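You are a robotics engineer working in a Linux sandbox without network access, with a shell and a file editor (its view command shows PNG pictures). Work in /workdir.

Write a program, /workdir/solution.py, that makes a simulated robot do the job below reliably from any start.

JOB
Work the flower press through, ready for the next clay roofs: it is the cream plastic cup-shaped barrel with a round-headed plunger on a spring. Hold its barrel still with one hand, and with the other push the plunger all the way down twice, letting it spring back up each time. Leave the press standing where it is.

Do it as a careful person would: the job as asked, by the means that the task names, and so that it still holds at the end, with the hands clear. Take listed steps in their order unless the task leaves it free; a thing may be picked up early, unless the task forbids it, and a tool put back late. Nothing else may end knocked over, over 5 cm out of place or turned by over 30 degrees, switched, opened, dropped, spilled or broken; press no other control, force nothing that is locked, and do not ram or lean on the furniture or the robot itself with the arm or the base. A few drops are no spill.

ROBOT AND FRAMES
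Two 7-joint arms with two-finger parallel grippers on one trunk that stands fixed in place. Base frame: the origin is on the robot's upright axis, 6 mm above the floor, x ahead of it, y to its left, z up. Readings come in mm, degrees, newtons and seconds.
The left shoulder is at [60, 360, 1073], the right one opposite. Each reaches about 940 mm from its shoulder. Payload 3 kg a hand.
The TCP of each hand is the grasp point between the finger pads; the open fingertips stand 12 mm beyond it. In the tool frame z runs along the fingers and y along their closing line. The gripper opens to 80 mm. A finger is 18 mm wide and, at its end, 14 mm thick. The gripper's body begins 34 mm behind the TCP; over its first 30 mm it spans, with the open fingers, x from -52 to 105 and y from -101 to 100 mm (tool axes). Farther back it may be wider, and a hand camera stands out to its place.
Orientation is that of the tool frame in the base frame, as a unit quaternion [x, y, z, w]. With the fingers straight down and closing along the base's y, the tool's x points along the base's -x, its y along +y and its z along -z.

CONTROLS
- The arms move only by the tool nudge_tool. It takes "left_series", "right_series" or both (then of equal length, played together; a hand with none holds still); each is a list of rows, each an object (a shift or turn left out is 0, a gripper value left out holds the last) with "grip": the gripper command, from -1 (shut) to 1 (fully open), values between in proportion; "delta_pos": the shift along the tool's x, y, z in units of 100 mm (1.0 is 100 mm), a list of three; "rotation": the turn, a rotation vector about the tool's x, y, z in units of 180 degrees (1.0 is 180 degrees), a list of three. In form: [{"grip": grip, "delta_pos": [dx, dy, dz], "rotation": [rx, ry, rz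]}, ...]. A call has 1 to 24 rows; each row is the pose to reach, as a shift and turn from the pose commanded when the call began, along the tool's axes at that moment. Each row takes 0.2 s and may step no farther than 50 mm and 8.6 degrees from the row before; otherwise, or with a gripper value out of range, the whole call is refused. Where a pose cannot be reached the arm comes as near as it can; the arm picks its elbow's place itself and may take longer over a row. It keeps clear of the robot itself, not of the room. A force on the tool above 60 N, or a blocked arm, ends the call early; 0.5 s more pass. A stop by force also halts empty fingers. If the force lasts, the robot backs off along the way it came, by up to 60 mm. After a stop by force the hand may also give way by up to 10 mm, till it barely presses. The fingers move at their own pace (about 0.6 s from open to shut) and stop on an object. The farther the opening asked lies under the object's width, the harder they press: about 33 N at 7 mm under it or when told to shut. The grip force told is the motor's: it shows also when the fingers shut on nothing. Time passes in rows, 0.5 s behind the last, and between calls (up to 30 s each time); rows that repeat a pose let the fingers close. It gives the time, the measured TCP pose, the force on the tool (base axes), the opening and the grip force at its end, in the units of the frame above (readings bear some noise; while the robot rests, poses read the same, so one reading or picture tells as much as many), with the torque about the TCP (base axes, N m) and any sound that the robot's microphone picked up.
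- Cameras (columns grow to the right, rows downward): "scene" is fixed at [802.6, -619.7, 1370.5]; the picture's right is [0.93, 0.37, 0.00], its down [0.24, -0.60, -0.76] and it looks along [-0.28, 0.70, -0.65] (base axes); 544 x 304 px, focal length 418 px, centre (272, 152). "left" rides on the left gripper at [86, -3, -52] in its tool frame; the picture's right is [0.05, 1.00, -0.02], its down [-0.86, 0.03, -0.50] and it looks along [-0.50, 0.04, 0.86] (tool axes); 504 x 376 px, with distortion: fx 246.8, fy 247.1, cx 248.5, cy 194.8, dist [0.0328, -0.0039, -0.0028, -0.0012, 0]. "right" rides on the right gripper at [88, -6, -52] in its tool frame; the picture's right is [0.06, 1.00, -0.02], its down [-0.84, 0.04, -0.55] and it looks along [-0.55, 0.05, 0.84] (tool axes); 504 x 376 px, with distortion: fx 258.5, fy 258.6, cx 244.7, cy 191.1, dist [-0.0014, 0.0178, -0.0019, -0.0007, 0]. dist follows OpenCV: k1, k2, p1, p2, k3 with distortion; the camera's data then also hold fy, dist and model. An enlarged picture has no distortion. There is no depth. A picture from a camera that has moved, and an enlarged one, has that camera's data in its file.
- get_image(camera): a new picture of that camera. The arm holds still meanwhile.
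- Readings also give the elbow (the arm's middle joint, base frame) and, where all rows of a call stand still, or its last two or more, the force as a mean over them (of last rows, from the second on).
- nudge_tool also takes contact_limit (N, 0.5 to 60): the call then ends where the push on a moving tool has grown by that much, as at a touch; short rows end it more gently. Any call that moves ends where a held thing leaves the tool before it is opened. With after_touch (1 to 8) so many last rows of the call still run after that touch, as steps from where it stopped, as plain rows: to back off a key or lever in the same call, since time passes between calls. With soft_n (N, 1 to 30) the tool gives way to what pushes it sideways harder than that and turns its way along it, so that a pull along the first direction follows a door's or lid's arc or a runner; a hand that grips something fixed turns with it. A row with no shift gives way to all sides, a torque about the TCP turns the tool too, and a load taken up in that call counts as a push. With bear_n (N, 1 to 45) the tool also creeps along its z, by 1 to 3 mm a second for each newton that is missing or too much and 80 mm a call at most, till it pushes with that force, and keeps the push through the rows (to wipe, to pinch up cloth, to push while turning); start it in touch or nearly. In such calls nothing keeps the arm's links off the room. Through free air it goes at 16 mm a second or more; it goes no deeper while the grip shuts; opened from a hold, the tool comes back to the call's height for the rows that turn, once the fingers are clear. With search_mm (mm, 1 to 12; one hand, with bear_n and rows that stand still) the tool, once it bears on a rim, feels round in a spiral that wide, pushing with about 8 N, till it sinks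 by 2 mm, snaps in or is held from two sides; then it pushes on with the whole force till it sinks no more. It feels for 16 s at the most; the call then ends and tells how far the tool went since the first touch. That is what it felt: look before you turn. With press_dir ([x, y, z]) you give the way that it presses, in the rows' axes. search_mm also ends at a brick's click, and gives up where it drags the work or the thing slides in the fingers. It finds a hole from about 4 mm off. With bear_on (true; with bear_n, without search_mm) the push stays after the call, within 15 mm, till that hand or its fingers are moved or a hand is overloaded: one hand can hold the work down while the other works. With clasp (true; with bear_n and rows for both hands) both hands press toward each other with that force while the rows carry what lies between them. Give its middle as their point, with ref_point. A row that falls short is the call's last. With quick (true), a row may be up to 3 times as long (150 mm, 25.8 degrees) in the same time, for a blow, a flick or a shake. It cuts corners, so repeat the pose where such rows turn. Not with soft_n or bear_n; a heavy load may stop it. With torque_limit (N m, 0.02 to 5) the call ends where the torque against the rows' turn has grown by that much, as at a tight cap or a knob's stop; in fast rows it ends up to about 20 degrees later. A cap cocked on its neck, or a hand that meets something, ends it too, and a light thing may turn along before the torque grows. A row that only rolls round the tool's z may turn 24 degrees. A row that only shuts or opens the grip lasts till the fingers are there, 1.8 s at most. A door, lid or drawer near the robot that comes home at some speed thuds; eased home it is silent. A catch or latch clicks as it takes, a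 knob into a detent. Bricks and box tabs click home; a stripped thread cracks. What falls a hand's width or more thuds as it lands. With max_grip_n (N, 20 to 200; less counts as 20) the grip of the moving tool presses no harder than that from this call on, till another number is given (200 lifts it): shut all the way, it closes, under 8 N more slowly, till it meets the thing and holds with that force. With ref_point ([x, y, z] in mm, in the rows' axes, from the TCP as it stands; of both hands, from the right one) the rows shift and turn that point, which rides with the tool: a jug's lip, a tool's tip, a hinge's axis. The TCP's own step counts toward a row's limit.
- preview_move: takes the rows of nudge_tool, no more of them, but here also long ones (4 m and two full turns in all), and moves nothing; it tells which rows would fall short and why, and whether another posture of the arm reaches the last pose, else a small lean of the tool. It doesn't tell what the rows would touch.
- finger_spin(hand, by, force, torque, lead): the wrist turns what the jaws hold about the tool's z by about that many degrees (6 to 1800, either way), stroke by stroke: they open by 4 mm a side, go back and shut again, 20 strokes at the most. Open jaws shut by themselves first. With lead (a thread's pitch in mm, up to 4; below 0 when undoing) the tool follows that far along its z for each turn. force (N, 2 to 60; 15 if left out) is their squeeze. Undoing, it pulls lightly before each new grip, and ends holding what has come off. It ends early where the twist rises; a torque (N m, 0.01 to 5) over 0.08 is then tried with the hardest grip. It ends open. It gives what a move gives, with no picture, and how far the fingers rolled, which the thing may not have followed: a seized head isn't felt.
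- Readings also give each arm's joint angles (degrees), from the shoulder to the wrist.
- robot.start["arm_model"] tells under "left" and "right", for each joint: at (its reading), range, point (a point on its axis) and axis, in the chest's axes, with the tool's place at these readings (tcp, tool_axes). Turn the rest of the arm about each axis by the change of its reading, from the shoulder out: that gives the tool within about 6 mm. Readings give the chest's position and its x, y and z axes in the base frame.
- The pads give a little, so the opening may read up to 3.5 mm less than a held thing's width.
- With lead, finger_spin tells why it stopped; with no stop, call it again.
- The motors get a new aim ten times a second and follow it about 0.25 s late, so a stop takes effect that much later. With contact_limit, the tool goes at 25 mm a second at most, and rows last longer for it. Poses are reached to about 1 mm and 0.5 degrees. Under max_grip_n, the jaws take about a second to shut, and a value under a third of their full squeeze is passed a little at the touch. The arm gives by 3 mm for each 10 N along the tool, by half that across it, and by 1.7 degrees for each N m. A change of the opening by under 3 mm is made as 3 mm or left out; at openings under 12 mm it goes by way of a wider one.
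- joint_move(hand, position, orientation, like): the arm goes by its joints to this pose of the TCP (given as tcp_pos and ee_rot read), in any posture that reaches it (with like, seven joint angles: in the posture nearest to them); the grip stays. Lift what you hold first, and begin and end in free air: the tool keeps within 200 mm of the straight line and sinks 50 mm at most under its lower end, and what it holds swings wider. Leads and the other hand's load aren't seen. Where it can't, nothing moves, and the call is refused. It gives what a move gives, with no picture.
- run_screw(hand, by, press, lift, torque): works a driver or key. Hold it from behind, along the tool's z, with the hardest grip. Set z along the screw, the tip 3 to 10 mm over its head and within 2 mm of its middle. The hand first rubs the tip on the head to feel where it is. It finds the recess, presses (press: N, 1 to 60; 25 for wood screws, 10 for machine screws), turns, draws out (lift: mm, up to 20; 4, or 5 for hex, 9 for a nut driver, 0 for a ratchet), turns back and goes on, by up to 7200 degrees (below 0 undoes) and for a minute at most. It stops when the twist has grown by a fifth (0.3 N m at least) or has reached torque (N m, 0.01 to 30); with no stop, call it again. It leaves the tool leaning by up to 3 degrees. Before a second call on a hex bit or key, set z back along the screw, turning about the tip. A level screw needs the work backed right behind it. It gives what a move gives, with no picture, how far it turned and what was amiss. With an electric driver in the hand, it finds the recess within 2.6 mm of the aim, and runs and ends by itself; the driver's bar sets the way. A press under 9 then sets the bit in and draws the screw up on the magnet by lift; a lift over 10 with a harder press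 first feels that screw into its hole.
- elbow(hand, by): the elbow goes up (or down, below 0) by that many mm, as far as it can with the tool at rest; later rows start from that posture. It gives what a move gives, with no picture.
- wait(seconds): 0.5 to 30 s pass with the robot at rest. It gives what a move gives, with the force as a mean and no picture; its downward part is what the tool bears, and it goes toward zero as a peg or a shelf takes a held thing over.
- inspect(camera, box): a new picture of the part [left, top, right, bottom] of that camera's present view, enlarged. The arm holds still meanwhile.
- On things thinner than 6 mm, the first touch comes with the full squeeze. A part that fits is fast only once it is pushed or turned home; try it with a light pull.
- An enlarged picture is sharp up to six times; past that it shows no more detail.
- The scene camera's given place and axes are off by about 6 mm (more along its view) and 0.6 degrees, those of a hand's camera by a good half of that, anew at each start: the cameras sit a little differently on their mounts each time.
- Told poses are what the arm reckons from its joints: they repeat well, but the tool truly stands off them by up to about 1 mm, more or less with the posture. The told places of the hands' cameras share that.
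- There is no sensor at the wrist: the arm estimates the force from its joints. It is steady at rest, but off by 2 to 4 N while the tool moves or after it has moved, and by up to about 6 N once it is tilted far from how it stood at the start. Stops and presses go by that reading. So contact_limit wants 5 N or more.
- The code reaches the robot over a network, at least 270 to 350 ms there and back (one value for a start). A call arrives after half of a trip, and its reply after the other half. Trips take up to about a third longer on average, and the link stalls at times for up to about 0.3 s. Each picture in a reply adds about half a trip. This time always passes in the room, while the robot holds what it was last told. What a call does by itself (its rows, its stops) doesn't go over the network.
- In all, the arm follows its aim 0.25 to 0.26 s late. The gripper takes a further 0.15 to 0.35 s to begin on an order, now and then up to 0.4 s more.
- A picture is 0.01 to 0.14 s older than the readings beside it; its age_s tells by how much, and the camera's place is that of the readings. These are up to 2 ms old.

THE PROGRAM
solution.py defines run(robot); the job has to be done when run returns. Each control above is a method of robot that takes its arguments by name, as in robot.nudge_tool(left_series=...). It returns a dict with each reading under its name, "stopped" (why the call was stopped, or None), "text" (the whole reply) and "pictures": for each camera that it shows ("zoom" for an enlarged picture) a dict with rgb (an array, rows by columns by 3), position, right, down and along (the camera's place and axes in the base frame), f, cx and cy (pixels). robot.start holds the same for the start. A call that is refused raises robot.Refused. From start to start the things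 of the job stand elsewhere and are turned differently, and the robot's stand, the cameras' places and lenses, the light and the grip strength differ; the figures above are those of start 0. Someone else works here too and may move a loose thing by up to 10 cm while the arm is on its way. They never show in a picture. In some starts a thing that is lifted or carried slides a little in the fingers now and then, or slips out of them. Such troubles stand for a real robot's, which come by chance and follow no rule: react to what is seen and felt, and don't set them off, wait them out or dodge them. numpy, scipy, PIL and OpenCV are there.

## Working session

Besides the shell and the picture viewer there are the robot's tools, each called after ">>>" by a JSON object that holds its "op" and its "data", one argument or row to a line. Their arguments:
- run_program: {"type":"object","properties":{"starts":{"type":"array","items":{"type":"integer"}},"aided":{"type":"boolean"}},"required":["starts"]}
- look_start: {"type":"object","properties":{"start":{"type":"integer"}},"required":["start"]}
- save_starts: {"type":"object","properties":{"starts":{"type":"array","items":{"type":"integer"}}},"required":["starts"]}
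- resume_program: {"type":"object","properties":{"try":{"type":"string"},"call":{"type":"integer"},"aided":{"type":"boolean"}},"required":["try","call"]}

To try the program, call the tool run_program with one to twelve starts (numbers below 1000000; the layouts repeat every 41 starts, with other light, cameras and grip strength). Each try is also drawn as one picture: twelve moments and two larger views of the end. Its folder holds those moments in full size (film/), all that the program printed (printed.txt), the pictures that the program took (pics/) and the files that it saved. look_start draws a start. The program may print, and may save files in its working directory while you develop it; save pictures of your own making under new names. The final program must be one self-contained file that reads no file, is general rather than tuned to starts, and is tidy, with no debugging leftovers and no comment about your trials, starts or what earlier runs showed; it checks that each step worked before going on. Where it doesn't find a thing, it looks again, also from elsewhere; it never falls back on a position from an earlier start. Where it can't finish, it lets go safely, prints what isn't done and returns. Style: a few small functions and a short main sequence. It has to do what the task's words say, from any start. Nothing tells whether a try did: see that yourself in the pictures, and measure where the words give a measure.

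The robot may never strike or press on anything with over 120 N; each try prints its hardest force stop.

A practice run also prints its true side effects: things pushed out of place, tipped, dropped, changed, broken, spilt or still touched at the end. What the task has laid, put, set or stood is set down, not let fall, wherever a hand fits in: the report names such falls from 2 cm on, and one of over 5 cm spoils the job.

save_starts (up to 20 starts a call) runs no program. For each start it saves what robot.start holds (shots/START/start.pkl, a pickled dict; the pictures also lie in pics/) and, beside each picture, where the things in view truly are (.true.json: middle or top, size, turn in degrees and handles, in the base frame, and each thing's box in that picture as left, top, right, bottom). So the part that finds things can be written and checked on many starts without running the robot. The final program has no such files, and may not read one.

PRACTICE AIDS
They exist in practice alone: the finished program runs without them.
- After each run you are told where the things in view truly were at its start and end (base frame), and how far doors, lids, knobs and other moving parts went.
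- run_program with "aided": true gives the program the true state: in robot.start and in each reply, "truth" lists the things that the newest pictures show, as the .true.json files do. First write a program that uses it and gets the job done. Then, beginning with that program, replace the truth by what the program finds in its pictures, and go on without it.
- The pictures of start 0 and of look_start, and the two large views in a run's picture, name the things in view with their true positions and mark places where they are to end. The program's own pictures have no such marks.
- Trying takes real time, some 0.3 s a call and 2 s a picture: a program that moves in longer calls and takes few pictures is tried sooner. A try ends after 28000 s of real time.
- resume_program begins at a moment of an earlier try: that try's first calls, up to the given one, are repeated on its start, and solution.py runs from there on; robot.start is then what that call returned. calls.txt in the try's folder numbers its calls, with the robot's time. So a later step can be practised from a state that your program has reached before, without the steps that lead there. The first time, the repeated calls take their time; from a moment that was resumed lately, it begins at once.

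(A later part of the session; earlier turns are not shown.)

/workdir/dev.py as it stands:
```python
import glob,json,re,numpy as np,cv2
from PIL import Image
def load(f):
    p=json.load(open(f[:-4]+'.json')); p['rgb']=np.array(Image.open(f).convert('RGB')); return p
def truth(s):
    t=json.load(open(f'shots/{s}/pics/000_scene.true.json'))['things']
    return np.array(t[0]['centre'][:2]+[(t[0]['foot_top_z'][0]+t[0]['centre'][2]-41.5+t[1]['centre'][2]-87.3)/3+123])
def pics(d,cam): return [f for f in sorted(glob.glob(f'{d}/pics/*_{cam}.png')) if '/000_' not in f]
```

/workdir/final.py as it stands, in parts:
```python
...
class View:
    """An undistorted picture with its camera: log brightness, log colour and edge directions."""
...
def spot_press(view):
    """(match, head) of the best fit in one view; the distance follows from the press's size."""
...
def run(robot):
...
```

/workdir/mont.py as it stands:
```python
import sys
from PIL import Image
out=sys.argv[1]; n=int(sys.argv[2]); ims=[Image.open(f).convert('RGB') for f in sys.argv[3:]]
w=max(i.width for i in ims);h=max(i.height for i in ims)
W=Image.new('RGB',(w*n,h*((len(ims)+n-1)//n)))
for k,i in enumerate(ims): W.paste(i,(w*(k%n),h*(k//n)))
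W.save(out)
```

>>> {"op": "run_program", "data": {
  "starts": [20,21,22,23,24,25,26,27,28,29]
}}

```text
start 20: the program ran to its end; ended at 101 s after 48 calls; force stops 0; side effects: none; picture: runs/018_start20/film.png
truly, at the start (base frame, mm): flower press middle [673.0, -52.0, 745.0], turned 177.0 degrees; flower press plunger middle [673.0, -52.0, 790.0], slid to -0.0 (shut 0.0, open 33.0); slip brush middle [817.0, -307.0, 708.0], turned -118.0 degrees; wooden modelling tool middle [852.0, -458.0, 708.0], turned -66.0 degrees; water bowl middle [956.0, -319.0, 734.0], turned -123.0 degrees
truly, at the end (base frame, mm): flower press middle [674.0, -52.0, 745.0], turned 177.0 degrees; flower press plunger middle [674.0, -52.0, 790.0], slid to -0.0 (shut 0.0, open 33.0); slip brush middle [817.0, -307.0, 708.0], turned -118.0 degrees
truly, parts that move: flower press plunger slides from 0 (shut) to 33 (open) mm: -0 at the start, -0 to 26.9 on the way, -0 at the end
Plunger pushed to its stop: 27 mm down at 26 N.
Plunger pushed to its stop: 27 mm down at 24 N.
Done: the plunger sprang back after both strokes and the press stands where it stood.

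start 21: the program ran to its end; ended at 110 s after 56 calls; force stops 0; side effects: none; picture: runs/018_start21/film.png
truly, at the start (base frame, mm): flower press middle [705.0, -174.0, 760.0], turned 130.0 degrees; flower press plunger middle [705.0, -174.0, 806.0], slid to -0.0 (shut 0.0, open 33.0); rolling pin middle [841.0, 254.0, 746.0], turned -104.0 degrees
truly, at the end (base frame, mm): flower press middle [706.0, -175.0, 760.0], turned 129.0 degrees; flower press plunger middle [706.0, -175.0, 806.0], slid to -0.0 (shut 0.0, open 33.0); slip brush middle [834.0, -266.0, 723.0], turned -132.0 degrees; rolling pin middle [841.0, 254.0, 746.0], turned -104.0 degrees; table sponge middle [963.0, -148.0, 735.0]; wooden modelling tool middle [885.0, -471.0, 724.0], turned -76.0 degrees
truly, parts that move: flower press plunger slides from 0 (shut) to 33 (open) mm: -0 at the start, -0 to 26.9 on the way, -0 at the end
Plunger pushed to its stop: 27 mm down at 45 N.
Plunger pushed to its stop: 27 mm down at 44 N.
Done: the plunger sprang back after both strokes and the press stands where it stood.

start 22: the program ran to its end; ended at 117 s after 56 calls; force stops 0; side effects: none; picture: runs/018_start22/film.png
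truly, at the start (base frame, mm): flower press middle [670.0, 110.0, 758.0], turned 23.0 degrees; flower press plunger middle [670.0, 110.0, 803.0], slid to -0.0 (shut 0.0, open 33.0)
truly, at the end (base frame, mm): flower press middle [670.0, 110.0, 758.0], turned 23.0 degrees; flower press plunger middle [670.0, 110.0, 803.0], slid to -0.0 (shut 0.0, open 33.0); rolling pin middle [917.0, 282.0, 743.0], turned -136.0 degrees; slip brush middle [810.0, -287.0, 721.0], turned -117.0 degrees
truly, parts that move: flower press plunger slides from 0 (shut) to 33 (open) mm: -0 at the start, -0 to 26.9 on the way, -0 at the end
Plunger pushed to its stop: 27 mm down at 36 N.
Plunger pushed to its stop: 27 mm down at 39 N.
Done: the plunger sprang back after both strokes and the press stands where it stood.

start 23: the program ran to its end; ended at 106 s after 51 calls; force stops 0; side effects: none; picture: runs/018_start23/film.png
truly, at the start (base frame, mm): flower press middle [605.0, 130.0, 758.0], turned 28.0 degrees; flower press plunger middle [605.0, 130.0, 804.0], slid to -0.0 (shut 0.0, open 33.0); rolling pin middle [779.0, 358.0, 745.0], turned -25.0 degrees
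truly, at the end (base frame, mm): flower press middle [605.0, 130.0, 758.0], turned 29.0 degrees; flower press plunger middle [605.0, 130.0, 804.0], slid to -0.0 (shut 0.0, open 33.0); rolling pin middle [779.0, 358.0, 745.0], turned -25.0 degrees
truly, parts that move: flower press plunger slides from 0 (shut) to 33 (open) mm: -0 at the start, -0 to 26.9 on the way, -0 at the end
Plunger pushed to its stop: 28 mm down at 48 N.
Plunger pushed to its stop: 27 mm down at 41 N.
Done: the plunger sprang back after both strokes and the press stands where it stood.

start 24: the program ran to its end; ended at 113 s after 56 calls; force stops 0; side effects: none; picture: runs/018_start24/film.png
truly, at the start (base frame, mm): flower press middle [761.0, -80.0, 745.0], turned 54.0 degrees; flower press plunger middle [761.0, -80.0, 791.0], slid to -0.0 (shut 0.0, open 33.0)
truly, at the end (base frame, mm): flower press middle [761.0, -80.0, 745.0], turned 54.0 degrees; flower press plunger middle [761.0, -80.0, 791.0], slid to -0.0 (shut 0.0, open 33.0); table sponge middle [946.0, -38.0, 720.0]; slip brush middle [867.0, -164.0, 709.0], turned -73.0 degrees; rolling pin middle [884.0, 347.0, 730.0], turned -42.0 degrees; clay ball middle [1037.0, 143.0, 718.0]; clay ball middle [1049.0, 79.0, 718.0]; water bowl middle [1013.0, -234.0, 738.0], turned -71.0 degrees
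truly, parts that move: flower press plunger slides from 0 (shut) to 33 (open) mm: -0 at the start, -0 to 26.9 on the way, -0 at the end
Plunger pushed to its stop: 27 mm down at 45 N.
Plunger pushed to its stop: 27 mm down at 46 N.
Done: the plunger sprang back after both strokes and the press stands where it stood.

start 25: the program ran to its end; ended at 105 s after 51 calls; force stops 0; side effects: none; picture: runs/018_start25/film.png
truly, at the start (base frame, mm): flower press middle [638.0, 54.0, 761.0], turned -167.0 degrees; flower press plunger middle [638.0, 54.0, 806.0], slid to -0.0 (shut 0.0, open 33.0); slip brush middle [761.0, -373.0, 724.0], turned -85.0 degrees
truly, at the end (base frame, mm): flower press middle [638.0, 53.0, 761.0], turned -167.0 degrees; flower press plunger middle [638.0, 53.0, 806.0], slid to -0.0 (shut 0.0, open 33.0); rolling pin middle [812.0, 59.0, 746.0], turned -35.0 degrees
truly, parts that move: flower press plunger slides from 0 (shut) to 33 (open) mm: -0 at the start, -0 to 26.9 on the way, -0 at the end
Plunger pushed to its stop: 28 mm down at 43 N.
Plunger pushed to its stop: 28 mm down at 38 N.
Done: the plunger sprang back after both strokes and the press stands where it stood.

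start 26: the program ran to its end; ended at 99 s after 49 calls; force stops 0; side effects: none; picture: runs/018_start26/film.png
truly, at the start (base frame, mm): flower press middle [648.0, -13.0, 745.0], turned -1.0 degrees; flower press plunger middle [648.0, -13.0, 791.0], slid to -0.0 (shut 0.0, open 33.0); slip brush middle [838.0, -263.0, 708.0], turned -68.0 degrees; wooden modelling tool middle [869.0, -465.0, 709.0], turned 2.0 degrees; water bowl middle [961.0, -317.0, 734.0], turned -92.0 degrees
truly, at the end (base frame, mm): flower press middle [648.0, -13.0, 745.0], turned -1.0 degrees; flower press plunger middle [648.0, -13.0, 791.0], slid to -0.0 (shut 0.0, open 33.0); slip brush middle [838.0, -263.0, 708.0], turned -68.0 degrees; table sponge middle [942.0, -117.0, 720.0]
truly, parts that move: flower press plunger slides from 0 (shut) to 33 (open) mm: -0 at the start, -0 to 26.9 on the way, -0 at the end
Plunger pushed to its stop: 27 mm down at 27 N.
Plunger pushed to its stop: 27 mm down at 37 N.
Done: the plunger sprang back after both strokes and the press stands where it stood.

start 27: the program ran to its end; ended at 98 s after 47 calls; force stops 0; side effects: none; picture: runs/018_start27/film.png
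truly, at the start (base frame, mm): flower press middle [718.0, 21.0, 761.0], turned -125.0 degrees; flower press plunger middle [718.0, 21.0, 807.0], slid to -0.0 (shut 0.0, open 33.0)
truly, at the end (base frame, mm): flower press middle [718.0, 21.0, 761.0], turned -125.0 degrees; flower press plunger middle [718.0, 21.0, 807.0], slid to -0.0 (shut 0.0, open 33.0); rolling pin middle [897.0, 250.0, 748.0], turned -106.0 degrees; slip brush middle [789.0, -278.0, 725.0], turned -79.0 degrees; table sponge middle [906.0, -194.0, 736.0]
truly, parts that move: flower press plunger slides from 0 (shut) to 33 (open) mm: -0 at the start, -0 to 26.9 on the way, -0 at the end
Plunger pushed to its stop: 27 mm down at 22 N.
Plunger pushed to its stop: 27 mm down at 27 N.
Done: the plunger sprang back after both strokes and the press stands where it stood.

start 28: the program ran to its end; ended at 100 s after 48 calls; force stops 0; side effects: none; picture: runs/018_start28/film.png
truly, at the start (base frame, mm): flower press middle [592.0, -6.0, 753.0], turned 113.0 degrees; flower press plunger middle [592.0, -6.0, 798.0], slid to -0.0 (shut 0.0, open 33.0)
truly, at the end (base frame, mm): flower press middle [593.0, -6.0, 753.0], turned 114.0 degrees; flower press plunger middle [593.0, -6.0, 798.0], slid to -0.0 (shut 0.0, open 33.0); slip brush middle [825.0, -315.0, 716.0], turned -92.0 degrees; table sponge middle [921.0, -245.0, 727.0]
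truly, parts that move: flower press plunger slides from 0 (shut) to 33 (open) mm: -0 at the start, -0 to 26.9 on the way, -0 at the end
Plunger pushed to its stop: 27 mm down at 32 N.
Plunger pushed to its stop: 27 mm down at 30 N.
Done: the plunger sprang back after both strokes and the press stands where it stood.

start 29: the program ran to its end; ended at 103 s after 50 calls; force stops 0; side effects: none; picture: runs/018_start29/film.png
truly, at the start (base frame, mm): flower press middle [615.0, 35.0, 744.0], turned 163.0 degrees; flower press plunger middle [615.0, 35.0, 790.0], slid to -0.0 (shut 0.0, open 33.0); slip brush middle [834.0, -271.0, 708.0], turned -101.0 degrees; rolling pin middle [809.0, 316.0, 730.0], turned -115.0 degrees
truly, at the end (base frame, mm): flower press middle [616.0, 34.0, 744.0], turned 162.0 degrees; flower press plunger middle [616.0, 34.0, 790.0], slid to -0.0 (shut 0.0, open 33.0); rolling pin middle [809.0, 316.0, 730.0], turned -115.0 degrees; slip brush middle [834.0, -271.0, 708.0], turned -101.0 degrees
truly, parts that move: flower press plunger slides from 0 (shut) to 33 (open) mm: -0 at the start, -0 to 26.9 on the way, -0 at the end
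Plunger pushed to its stop: 27 mm down at 34 N.
Plunger pushed to its stop: 27 mm down at 35 N.
Done: the plunger sprang back after both strokes and the press stands where it stood.
```

>>> {"op": "run_program", "data": {
  "starts": [30,31,32,33,34,35,36,37,38,39,40]
}}

```text
start 30: the program ran to its end; ended at 99 s after 47 calls; force stops 0; side effects: none; picture: runs/019_start30/film.png
truly, at the start (base frame, mm): flower press middle [660.0, 63.0, 742.0], turned -56.0 degrees; flower press plunger middle [660.0, 63.0, 787.0], slid to -0.0 (shut 0.0, open 33.0); rolling pin middle [909.0, 258.0, 726.0], turned -96.0 degrees
truly, at the end (base frame, mm): flower press middle [661.0, 63.0, 742.0], turned -57.0 degrees; flower press plunger middle [661.0, 63.0, 787.0], slid to -0.0 (shut 0.0, open 33.0); rolling pin middle [909.0, 258.0, 726.0], turned -96.0 degrees; slip brush middle [864.0, -200.0, 705.0], turned -90.0 degrees; table sponge middle [929.0, -99.0, 716.0]
truly, parts that move: flower press plunger slides from 0 (shut) to 33 (open) mm: -0 at the start, -0 to 26.9 on the way, -0 at the end
Plunger pushed to its stop: 27 mm down at 21 N.
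Plunger pushed to its stop: 27 mm down at 29 N.
Done: the plunger sprang back after both strokes and the press stands where it stood.

start 31: the program ran to its end; ended at 110 s after 53 calls; force stops 0; side effects: none; picture: runs/019_start31/film.png
truly, at the start (base frame, mm): flower press middle [755.0, 87.0, 747.0], turned 166.0 degrees; flower press plunger middle [755.0, 87.0, 793.0], slid to -0.0 (shut 0.0, open 33.0); slip brush middle [833.0, -256.0, 711.0], turned -74.0 degrees
truly, at the end (base frame, mm): flower press middle [755.0, 87.0, 747.0], turned 166.0 degrees; flower press plunger middle [755.0, 87.0, 793.0], slid to -0.0 (shut 0.0, open 33.0); rolling pin middle [934.0, 369.0, 734.0], turned -52.0 degrees; table sponge middle [895.0, -119.0, 722.0]; slip brush middle [833.0, -256.0, 711.0], turned -74.0 degrees
truly, parts that move: flower press plunger slides from 0 (shut) to 33 (open) mm: -0 at the start, -0 to 26.9 on the way, -0 at the end
Plunger pushed to its stop: 27 mm down at 46 N.
Plunger pushed to its stop: 27 mm down at 39 N.
Done: the plunger sprang back after both strokes and the press stands where it stood.

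start 32: the program ran to its end; ended at 98 s after 48 calls; force stops 0; side effects: none; picture: runs/019_start32/film.png
truly, at the start (base frame, mm): flower press middle [679.0, 286.0, 755.0], turned -136.0 degrees; flower press plunger middle [679.0, 286.0, 800.0], slid to -0.0 (shut 0.0, open 33.0)
truly, at the end (base frame, mm): flower press middle [679.0, 286.0, 755.0], turned -136.0 degrees; flower press plunger middle [679.0, 286.0, 800.0], slid to -0.0 (shut 0.0, open 33.0); rolling pin middle [818.0, 338.0, 743.0], turned -116.0 degrees
truly, parts that move: flower press plunger slides from 0 (shut) to 33 (open) mm: -0 at the start, -0 to 26.9 on the way, -0 at the end
Plunger pushed to its stop: 27 mm down at 20 N.
Plunger pushed to its stop: 27 mm down at 18 N.
Done: the plunger sprang back after both strokes and the press stands where it stood.

start 33: the program ran to its end; ended at 113 s after 56 calls; force stops 0; side effects: none; picture: runs/019_start33/film.png
truly, at the start (base frame, mm): flower press middle [766.0, 5.0, 750.0], turned -79.0 degrees; flower press plunger middle [766.0, 5.0, 796.0], slid to -0.0 (shut 0.0, open 33.0); rolling pin middle [614.0, 300.0, 738.0], turned -49.0 degrees; slip brush middle [771.0, -166.0, 714.0], turned -62.0 degrees; water bowl middle [904.0, -224.0, 739.0], turned -115.0 degrees; wooden modelling tool middle [844.0, -420.0, 714.0], turned -6.0 degrees; table sponge middle [852.0, -69.0, 725.0]
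truly, at the end (base frame, mm): flower press middle [766.0, 5.0, 750.0], turned -79.0 degrees; flower press plunger middle [766.0, 5.0, 796.0], slid to -0.0 (shut 0.0, open 33.0); slip brush middle [771.0, -166.0, 714.0], turned -62.0 degrees; rolling pin middle [614.0, 300.0, 738.0], turned -49.0 degrees; table sponge middle [852.0, -69.0, 725.0]; clay ball middle [984.0, 125.0, 723.0]; water bowl middle [904.0, -224.0, 739.0], turned -115.0 degrees; clay ball middle [993.0, 60.0, 723.0]; clay ball middle [1055.0, 114.0, 723.0]; peony die middle [1035.0, 1.0, 713.0], turned -59.0 degrees; toothbrush middle [998.0, -113.0, 717.0], turned -75.0 degrees
truly, parts that move: flower press plunger slides from 0 (shut) to 33 (open) mm: -0 at the start, -0 to 26.9 on the way, -0 at the end
Plunger pushed to its stop: 27 mm down at 48 N.
Plunger pushed to its stop: 27 mm down at 48 N.
Done: the plunger sprang back after both strokes and the press stands where it stood.

start 34: the program ran to its end; ended at 101 s after 46 calls; force stops 0; side effects: none; picture: runs/019_start34/film.png
truly, at the start (base frame, mm): flower press middle [760.0, 86.0, 749.0], turned 23.0 degrees; flower press plunger middle [760.0, 86.0, 795.0], slid to -0.0 (shut 0.0, open 33.0); slip brush middle [826.0, -308.0, 712.0], turned -98.0 degrees
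truly, at the end (base frame, mm): flower press middle [761.0, 85.0, 749.0], turned 24.0 degrees; flower press plunger middle [761.0, 85.0, 795.0], slid to -0.0 (shut 0.0, open 33.0); rolling pin middle [956.0, 223.0, 737.0], turned -125.0 degrees; table sponge middle [926.0, -181.0, 724.0]; slip brush middle [826.0, -308.0, 712.0], turned -98.0 degrees
truly, parts that move: flower press plunger slides from 0 (shut) to 33 (open) mm: -0 at the start, -0 to 26.9 on the way, -0 at the end
Plunger pushed to its stop: 27 mm down at 16 N.
Plunger pushed to its stop: 27 mm down at 16 N.
Done: the plunger sprang back after both strokes and the press stands where it stood.

start 35: the program ran to its end; ended at 133 s after 62 calls; force stops 0; side effects: none; picture: runs/019_start35/film.png
truly, at the start (base frame, mm): flower press middle [771.0, -22.0, 749.0], turned 24.0 degrees; flower press plunger middle [771.0, -22.0, 795.0], slid to -0.0 (shut 0.0, open 33.0); slip brush middle [802.0, -370.0, 712.0], turned -110.0 degrees; table sponge middle [937.0, -263.0, 724.0]
truly, at the end (base frame, mm): flower press middle [771.0, -22.0, 749.0], turned 24.0 degrees; flower press plunger middle [771.0, -22.0, 795.0], slid to -0.0 (shut 0.0, open 33.0); rolling pin middle [954.0, 285.0, 736.0], turned -77.0 degrees; slip brush middle [802.0, -370.0, 712.0], turned -110.0 degrees; table sponge middle [937.0, -263.0, 724.0]; clay ball middle [1035.0, -67.0, 721.0]
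truly, parts that move: flower press plunger slides from 0 (shut) to 33 (open) mm: -0 at the start, -0 to 26.9 on the way, -0 at the end
Plunger pushed to its stop: 28 mm down at 48 N.
Plunger pushed to its stop: 28 mm down at 48 N.
Done: the plunger sprang back after both strokes and the press stands where it stood.

start 36: the program ran to its end; ended at 100 s after 48 calls; force stops 0; side effects: none; picture: runs/019_start36/film.png
truly, at the start (base frame, mm): flower press middle [730.0, 0.0, 751.0], turned 110.0 degrees; flower press plunger middle [730.0, 0.0, 797.0], slid to -0.0 (shut 0.0, open 33.0); slip brush middle [814.0, -162.0, 715.0], turned -99.0 degrees
truly, at the end (base frame, mm): flower press middle [730.0, 0.0, 751.0], turned 110.0 degrees; flower press plunger middle [730.0, 0.0, 797.0], slid to -0.0 (shut 0.0, open 33.0); slip brush middle [814.0, -162.0, 715.0], turned -99.0 degrees; rolling pin middle [844.0, 379.0, 739.0], turned -115.0 degrees; table sponge middle [923.0, 6.0, 726.0]; clay ball middle [1004.0, 187.0, 724.0]; clay ball middle [1015.0, 122.0, 724.0]; water bowl middle [955.0, -161.0, 741.0], turned -86.0 degrees; wooden modelling tool middle [922.0, -302.0, 715.0], turned -58.0 degrees
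truly, parts that move: flower press plunger slides from 0 (shut) to 33 (open) mm: -0 at the start, -0 to 26.9 on the way, -0 at the end
Plunger pushed to its stop: 28 mm down at 23 N.
Plunger pushed to its stop: 27 mm down at 23 N.
Done: the plunger sprang back after both strokes and the press stands where it stood.

start 37: the program ran to its end; ended at 109 s after 56 calls; force stops 0; side effects: none; picture: runs/019_start37/film.png
truly, at the start (base frame, mm): flower press middle [648.0, -120.0, 745.0], turned -44.0 degrees; flower press plunger middle [648.0, -120.0, 791.0], slid to -0.0 (shut 0.0, open 33.0); rolling pin middle [902.0, 171.0, 733.0], turned -66.0 degrees
truly, at the end (base frame, mm): flower press middle [649.0, -121.0, 745.0], turned -44.0 degrees; flower press plunger middle [649.0, -121.0, 791.0], slid to -0.0 (shut 0.0, open 33.0); rolling pin middle [902.0, 171.0, 733.0], turned -66.0 degrees; slip brush middle [843.0, -319.0, 709.0], turned -94.0 degrees
truly, parts that move: flower press plunger slides from 0 (shut) to 33 (open) mm: -0 at the start, -0 to 26.9 on the way, -0 at the end
Plunger pushed to its stop: 26 mm down at 47 N.
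Plunger pushed to its stop: 26 mm down at 46 N.
Done: the plunger sprang back after both strokes and the press stands where it stood.

start 38: the program ran to its end; ended at 104 s after 48 calls; force stops 0; side effects: none; picture: runs/019_start38/film.png
truly, at the start (base frame, mm): flower press middle [749.0, -8.0, 754.0], turned -65.0 degrees; flower press plunger middle [749.0, -8.0, 799.0], slid to -0.0 (shut 0.0, open 33.0); slip brush middle [828.0, -175.0, 717.0], turned -55.0 degrees; wooden modelling tool middle [874.0, -403.0, 717.0], turned -73.0 degrees
truly, at the end (base frame, mm): flower press middle [750.0, -9.0, 754.0], turned -65.0 degrees; flower press plunger middle [750.0, -9.0, 799.0], slid to -0.0 (shut 0.0, open 33.0); slip brush middle [828.0, -175.0, 717.0], turned -55.0 degrees; table sponge middle [927.0, -103.0, 728.0]; rolling pin middle [930.0, 403.0, 740.0], turned -61.0 degrees; clay ball middle [1044.0, 127.0, 726.0]; clay ball middle [1052.0, 62.0, 726.0]; water bowl middle [990.0, -249.0, 743.0], turned -60.0 degrees
truly, parts that move: flower press plunger slides from 0 (shut) to 33 (open) mm: -0 at the start, -0 to 26.9 on the way, -0 at the end
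Plunger pushed to its stop: 26 mm down at 25 N.
Plunger pushed to its stop: 26 mm down at 27 N.
Done: the plunger sprang back after both strokes and the press stands where it stood.

start 39: the program ran to its end; ended at 111 s after 56 calls; force stops 0; side effects: none; picture: runs/019_start39/film.png
truly, at the start (base frame, mm): flower press middle [803.0, -80.0, 760.0], turned -76.0 degrees; flower press plunger middle [803.0, -80.0, 806.0], slid to -0.0 (shut 0.0, open 33.0); slip brush middle [836.0, -273.0, 724.0], turned -102.0 degrees
truly, at the end (base frame, mm): flower press middle [804.0, -79.0, 760.0], turned -75.0 degrees; flower press plunger middle [804.0, -79.0, 806.0], slid to -0.0 (shut 0.0, open 33.0); slip brush middle [836.0, -273.0, 724.0], turned -102.0 degrees; rolling pin middle [946.0, 223.0, 747.0], turned -60.0 degrees; table sponge middle [972.0, -155.0, 735.0]; clay ball middle [1086.0, -24.0, 733.0]; water bowl middle [983.0, -381.0, 750.0], turned -88.0 degrees; clay ball middle [1084.0, -89.0, 733.0]; wooden modelling tool middle [909.0, -451.0, 724.0], turned -57.0 degrees
truly, parts that move: flower press plunger slides from 0 (shut) to 33 (open) mm: -0 at the start, -0 to 26.9 on the way, -0 at the end
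Plunger pushed to its stop: 27 mm down at 43 N.
Plunger pushed to its stop: 27 mm down at 45 N.
Done: the plunger sprang back after both strokes and the press stands where it stood.

start 40: the program ran to its end; ended at 104 s after 51 calls; force stops 0; side effects: none; picture: runs/019_start40/film.png
truly, at the start (base frame, mm): flower press middle [646.0, 106.0, 745.0], turned -11.0 degrees; flower press plunger middle [646.0, 106.0, 791.0], slid to -0.0 (shut 0.0, open 33.0); rolling pin middle [669.0, 330.0, 731.0], turned -53.0 degrees; slip brush middle [846.0, -234.0, 708.0], turned -98.0 degrees
truly, at the end (base frame, mm): flower press middle [646.0, 106.0, 745.0], turned -11.0 degrees; flower press plunger middle [646.0, 106.0, 791.0], slid to -0.0 (shut 0.0, open 33.0); rolling pin middle [669.0, 330.0, 731.0], turned -53.0 degrees
truly, parts that move: flower press plunger slides from 0 (shut) to 33 (open) mm: -0 at the start, -0 to 26.9 on the way, -0 at the end
Plunger pushed to its stop: 27 mm down at 40 N.
Plunger pushed to its stop: 27 mm down at 45 N.
Done: the plunger sprang back after both strokes and the press stands where it stood.
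```

View /workdir/runs/018_start24/film.png

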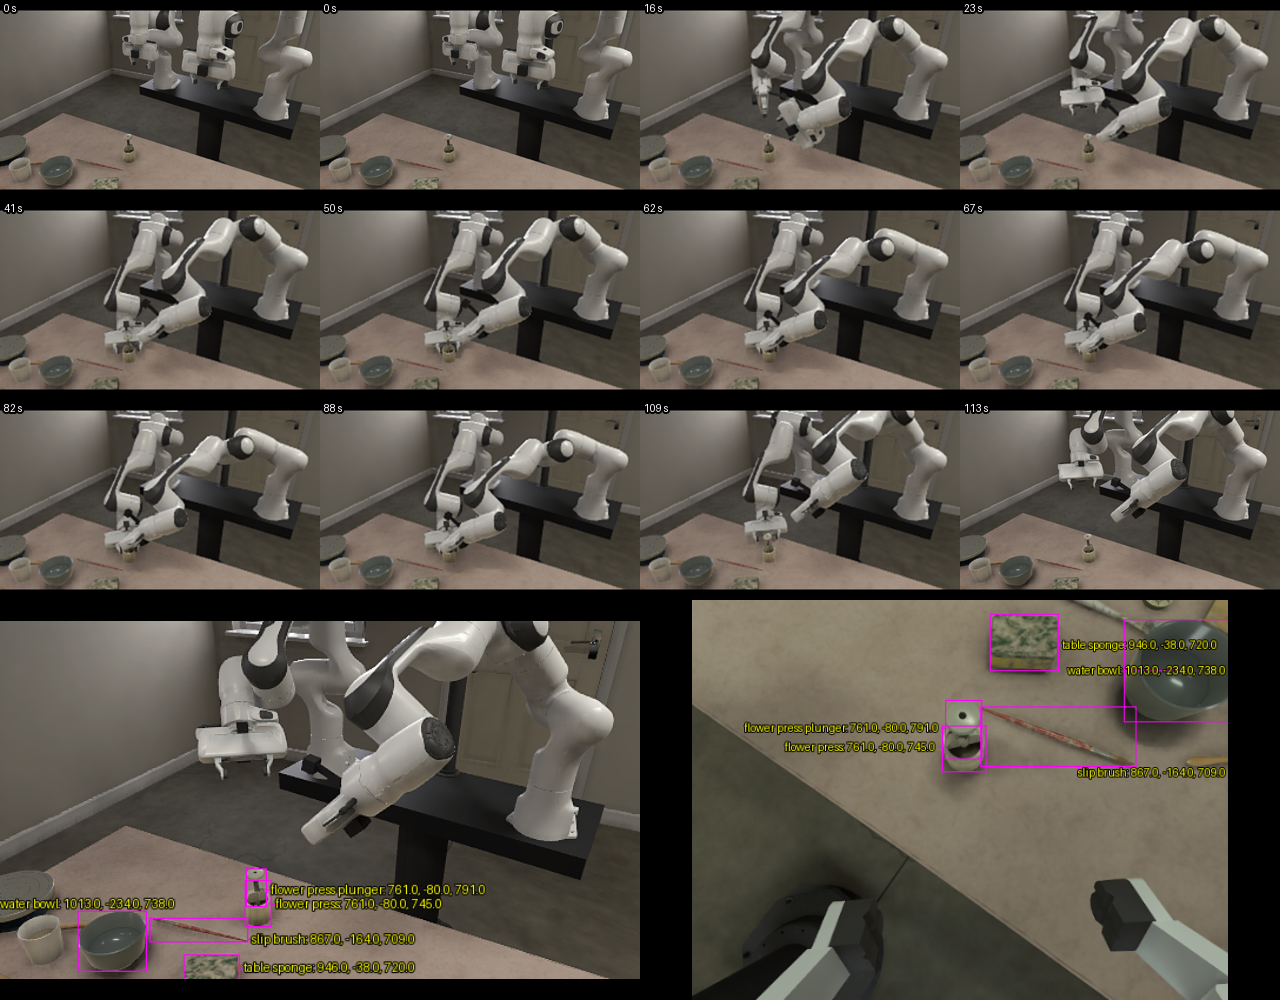

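```bash
cd /workdir && head -16 runs/019_start35/calls.txt; cmp solution.py final.py && echo same; python - <<'EOF'
from dev import *
from final import *
d='runs/019_start35'
for cam in ('scene','left','right'):
    print(cam,[round(float(spot_press(View(load(f)))[0]),2) for f in pics(d,cam)[:2]])
import subprocess
fs=[]
for s in (32,35,39):
    a=sorted(glob.glob(f'runs/019_start{s}/pics/*.png')); fs+=a[-6:-2]
fs+= [pics(d,c)[0] for c in ('scene','left','right')]+[pics(d,'left')[1]]
subprocess.run(['python','mont.py','pics/b.png','4',*fs])
EOF
tail -40 solution.py
```

```text
1 0.2 s get_image
2 1.1 s get_image
3 2.5 s get_image
4 6.5 s joint_move
5 9.5 s joint_move
6 9.9 s get_image
7 11.1 s get_image
8 17.1 s nudge_tool
9 17.4 s get_image
10 18.5 s get_image
11 23.9 s nudge_tool
12 24.3 s get_image
13 25.6 s get_image
14 26.9 s get_image
15 33.9 s nudge_tool
16 34.3 s get_image
same
scene [0.7]
left [0.2, 0.68]
right [0.64, 0.71]
        sent, step = sent + step, 4.0 if force < MAX_PUSH - 10 else 2.0
        if rise > STOP_FORCE or force > MAX_PUSH or depth > MAX_STROKE:
            break
    arms.shift(hand, sent * UP)
    if rise < STOP_FORCE / 2 or not MIN_STROKE < depth < MAX_STROKE:
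        raise Failed(f"the plunger did not reach its stop ({depth:.0f} mm down at {force:.0f} N)")
    print(f"Plunger pushed to its stop: {depth:.0f} mm down at {force:.0f} N.")


def expect_sprung_back(arms, plan, hole):
    """Check that the head is up again, if need be with the pusher out of the light."""
    try:
        expect_hole(arms, plan.holder, hole, 4.0)
    except Failed:
        arms.shift(plan.pusher, 60 * UP)
        expect_hole(arms, plan.holder, hole, 4.0)


def expect_in_place(arms, head):
    if np.linalg.norm(triangulate(sight(arms)) - head) > 20:
        raise Failed("the press does not stand where it stood")


def run(robot):
    arms, strokes = Arms(robot), 0
    try:
        plan, head = take_hold(arms)
        try:
            hole = hole_seen(arms, plan.holder, head)
            arms.grip(plan.pusher, -1)
            while strokes < STROKES:
                push_down(arms, plan, head)
                expect_sprung_back(arms, plan, hole)
                strokes += 1
        finally:
            let_go(arms, plan, head)
        expect_in_place(arms, head)
        print("Done: the plunger sprang back after both strokes and the press stands where it stood.")
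    except Failed as failure:
        print(f"Not done ({strokes} of {STROKES} strokes made): {failure}.")
```

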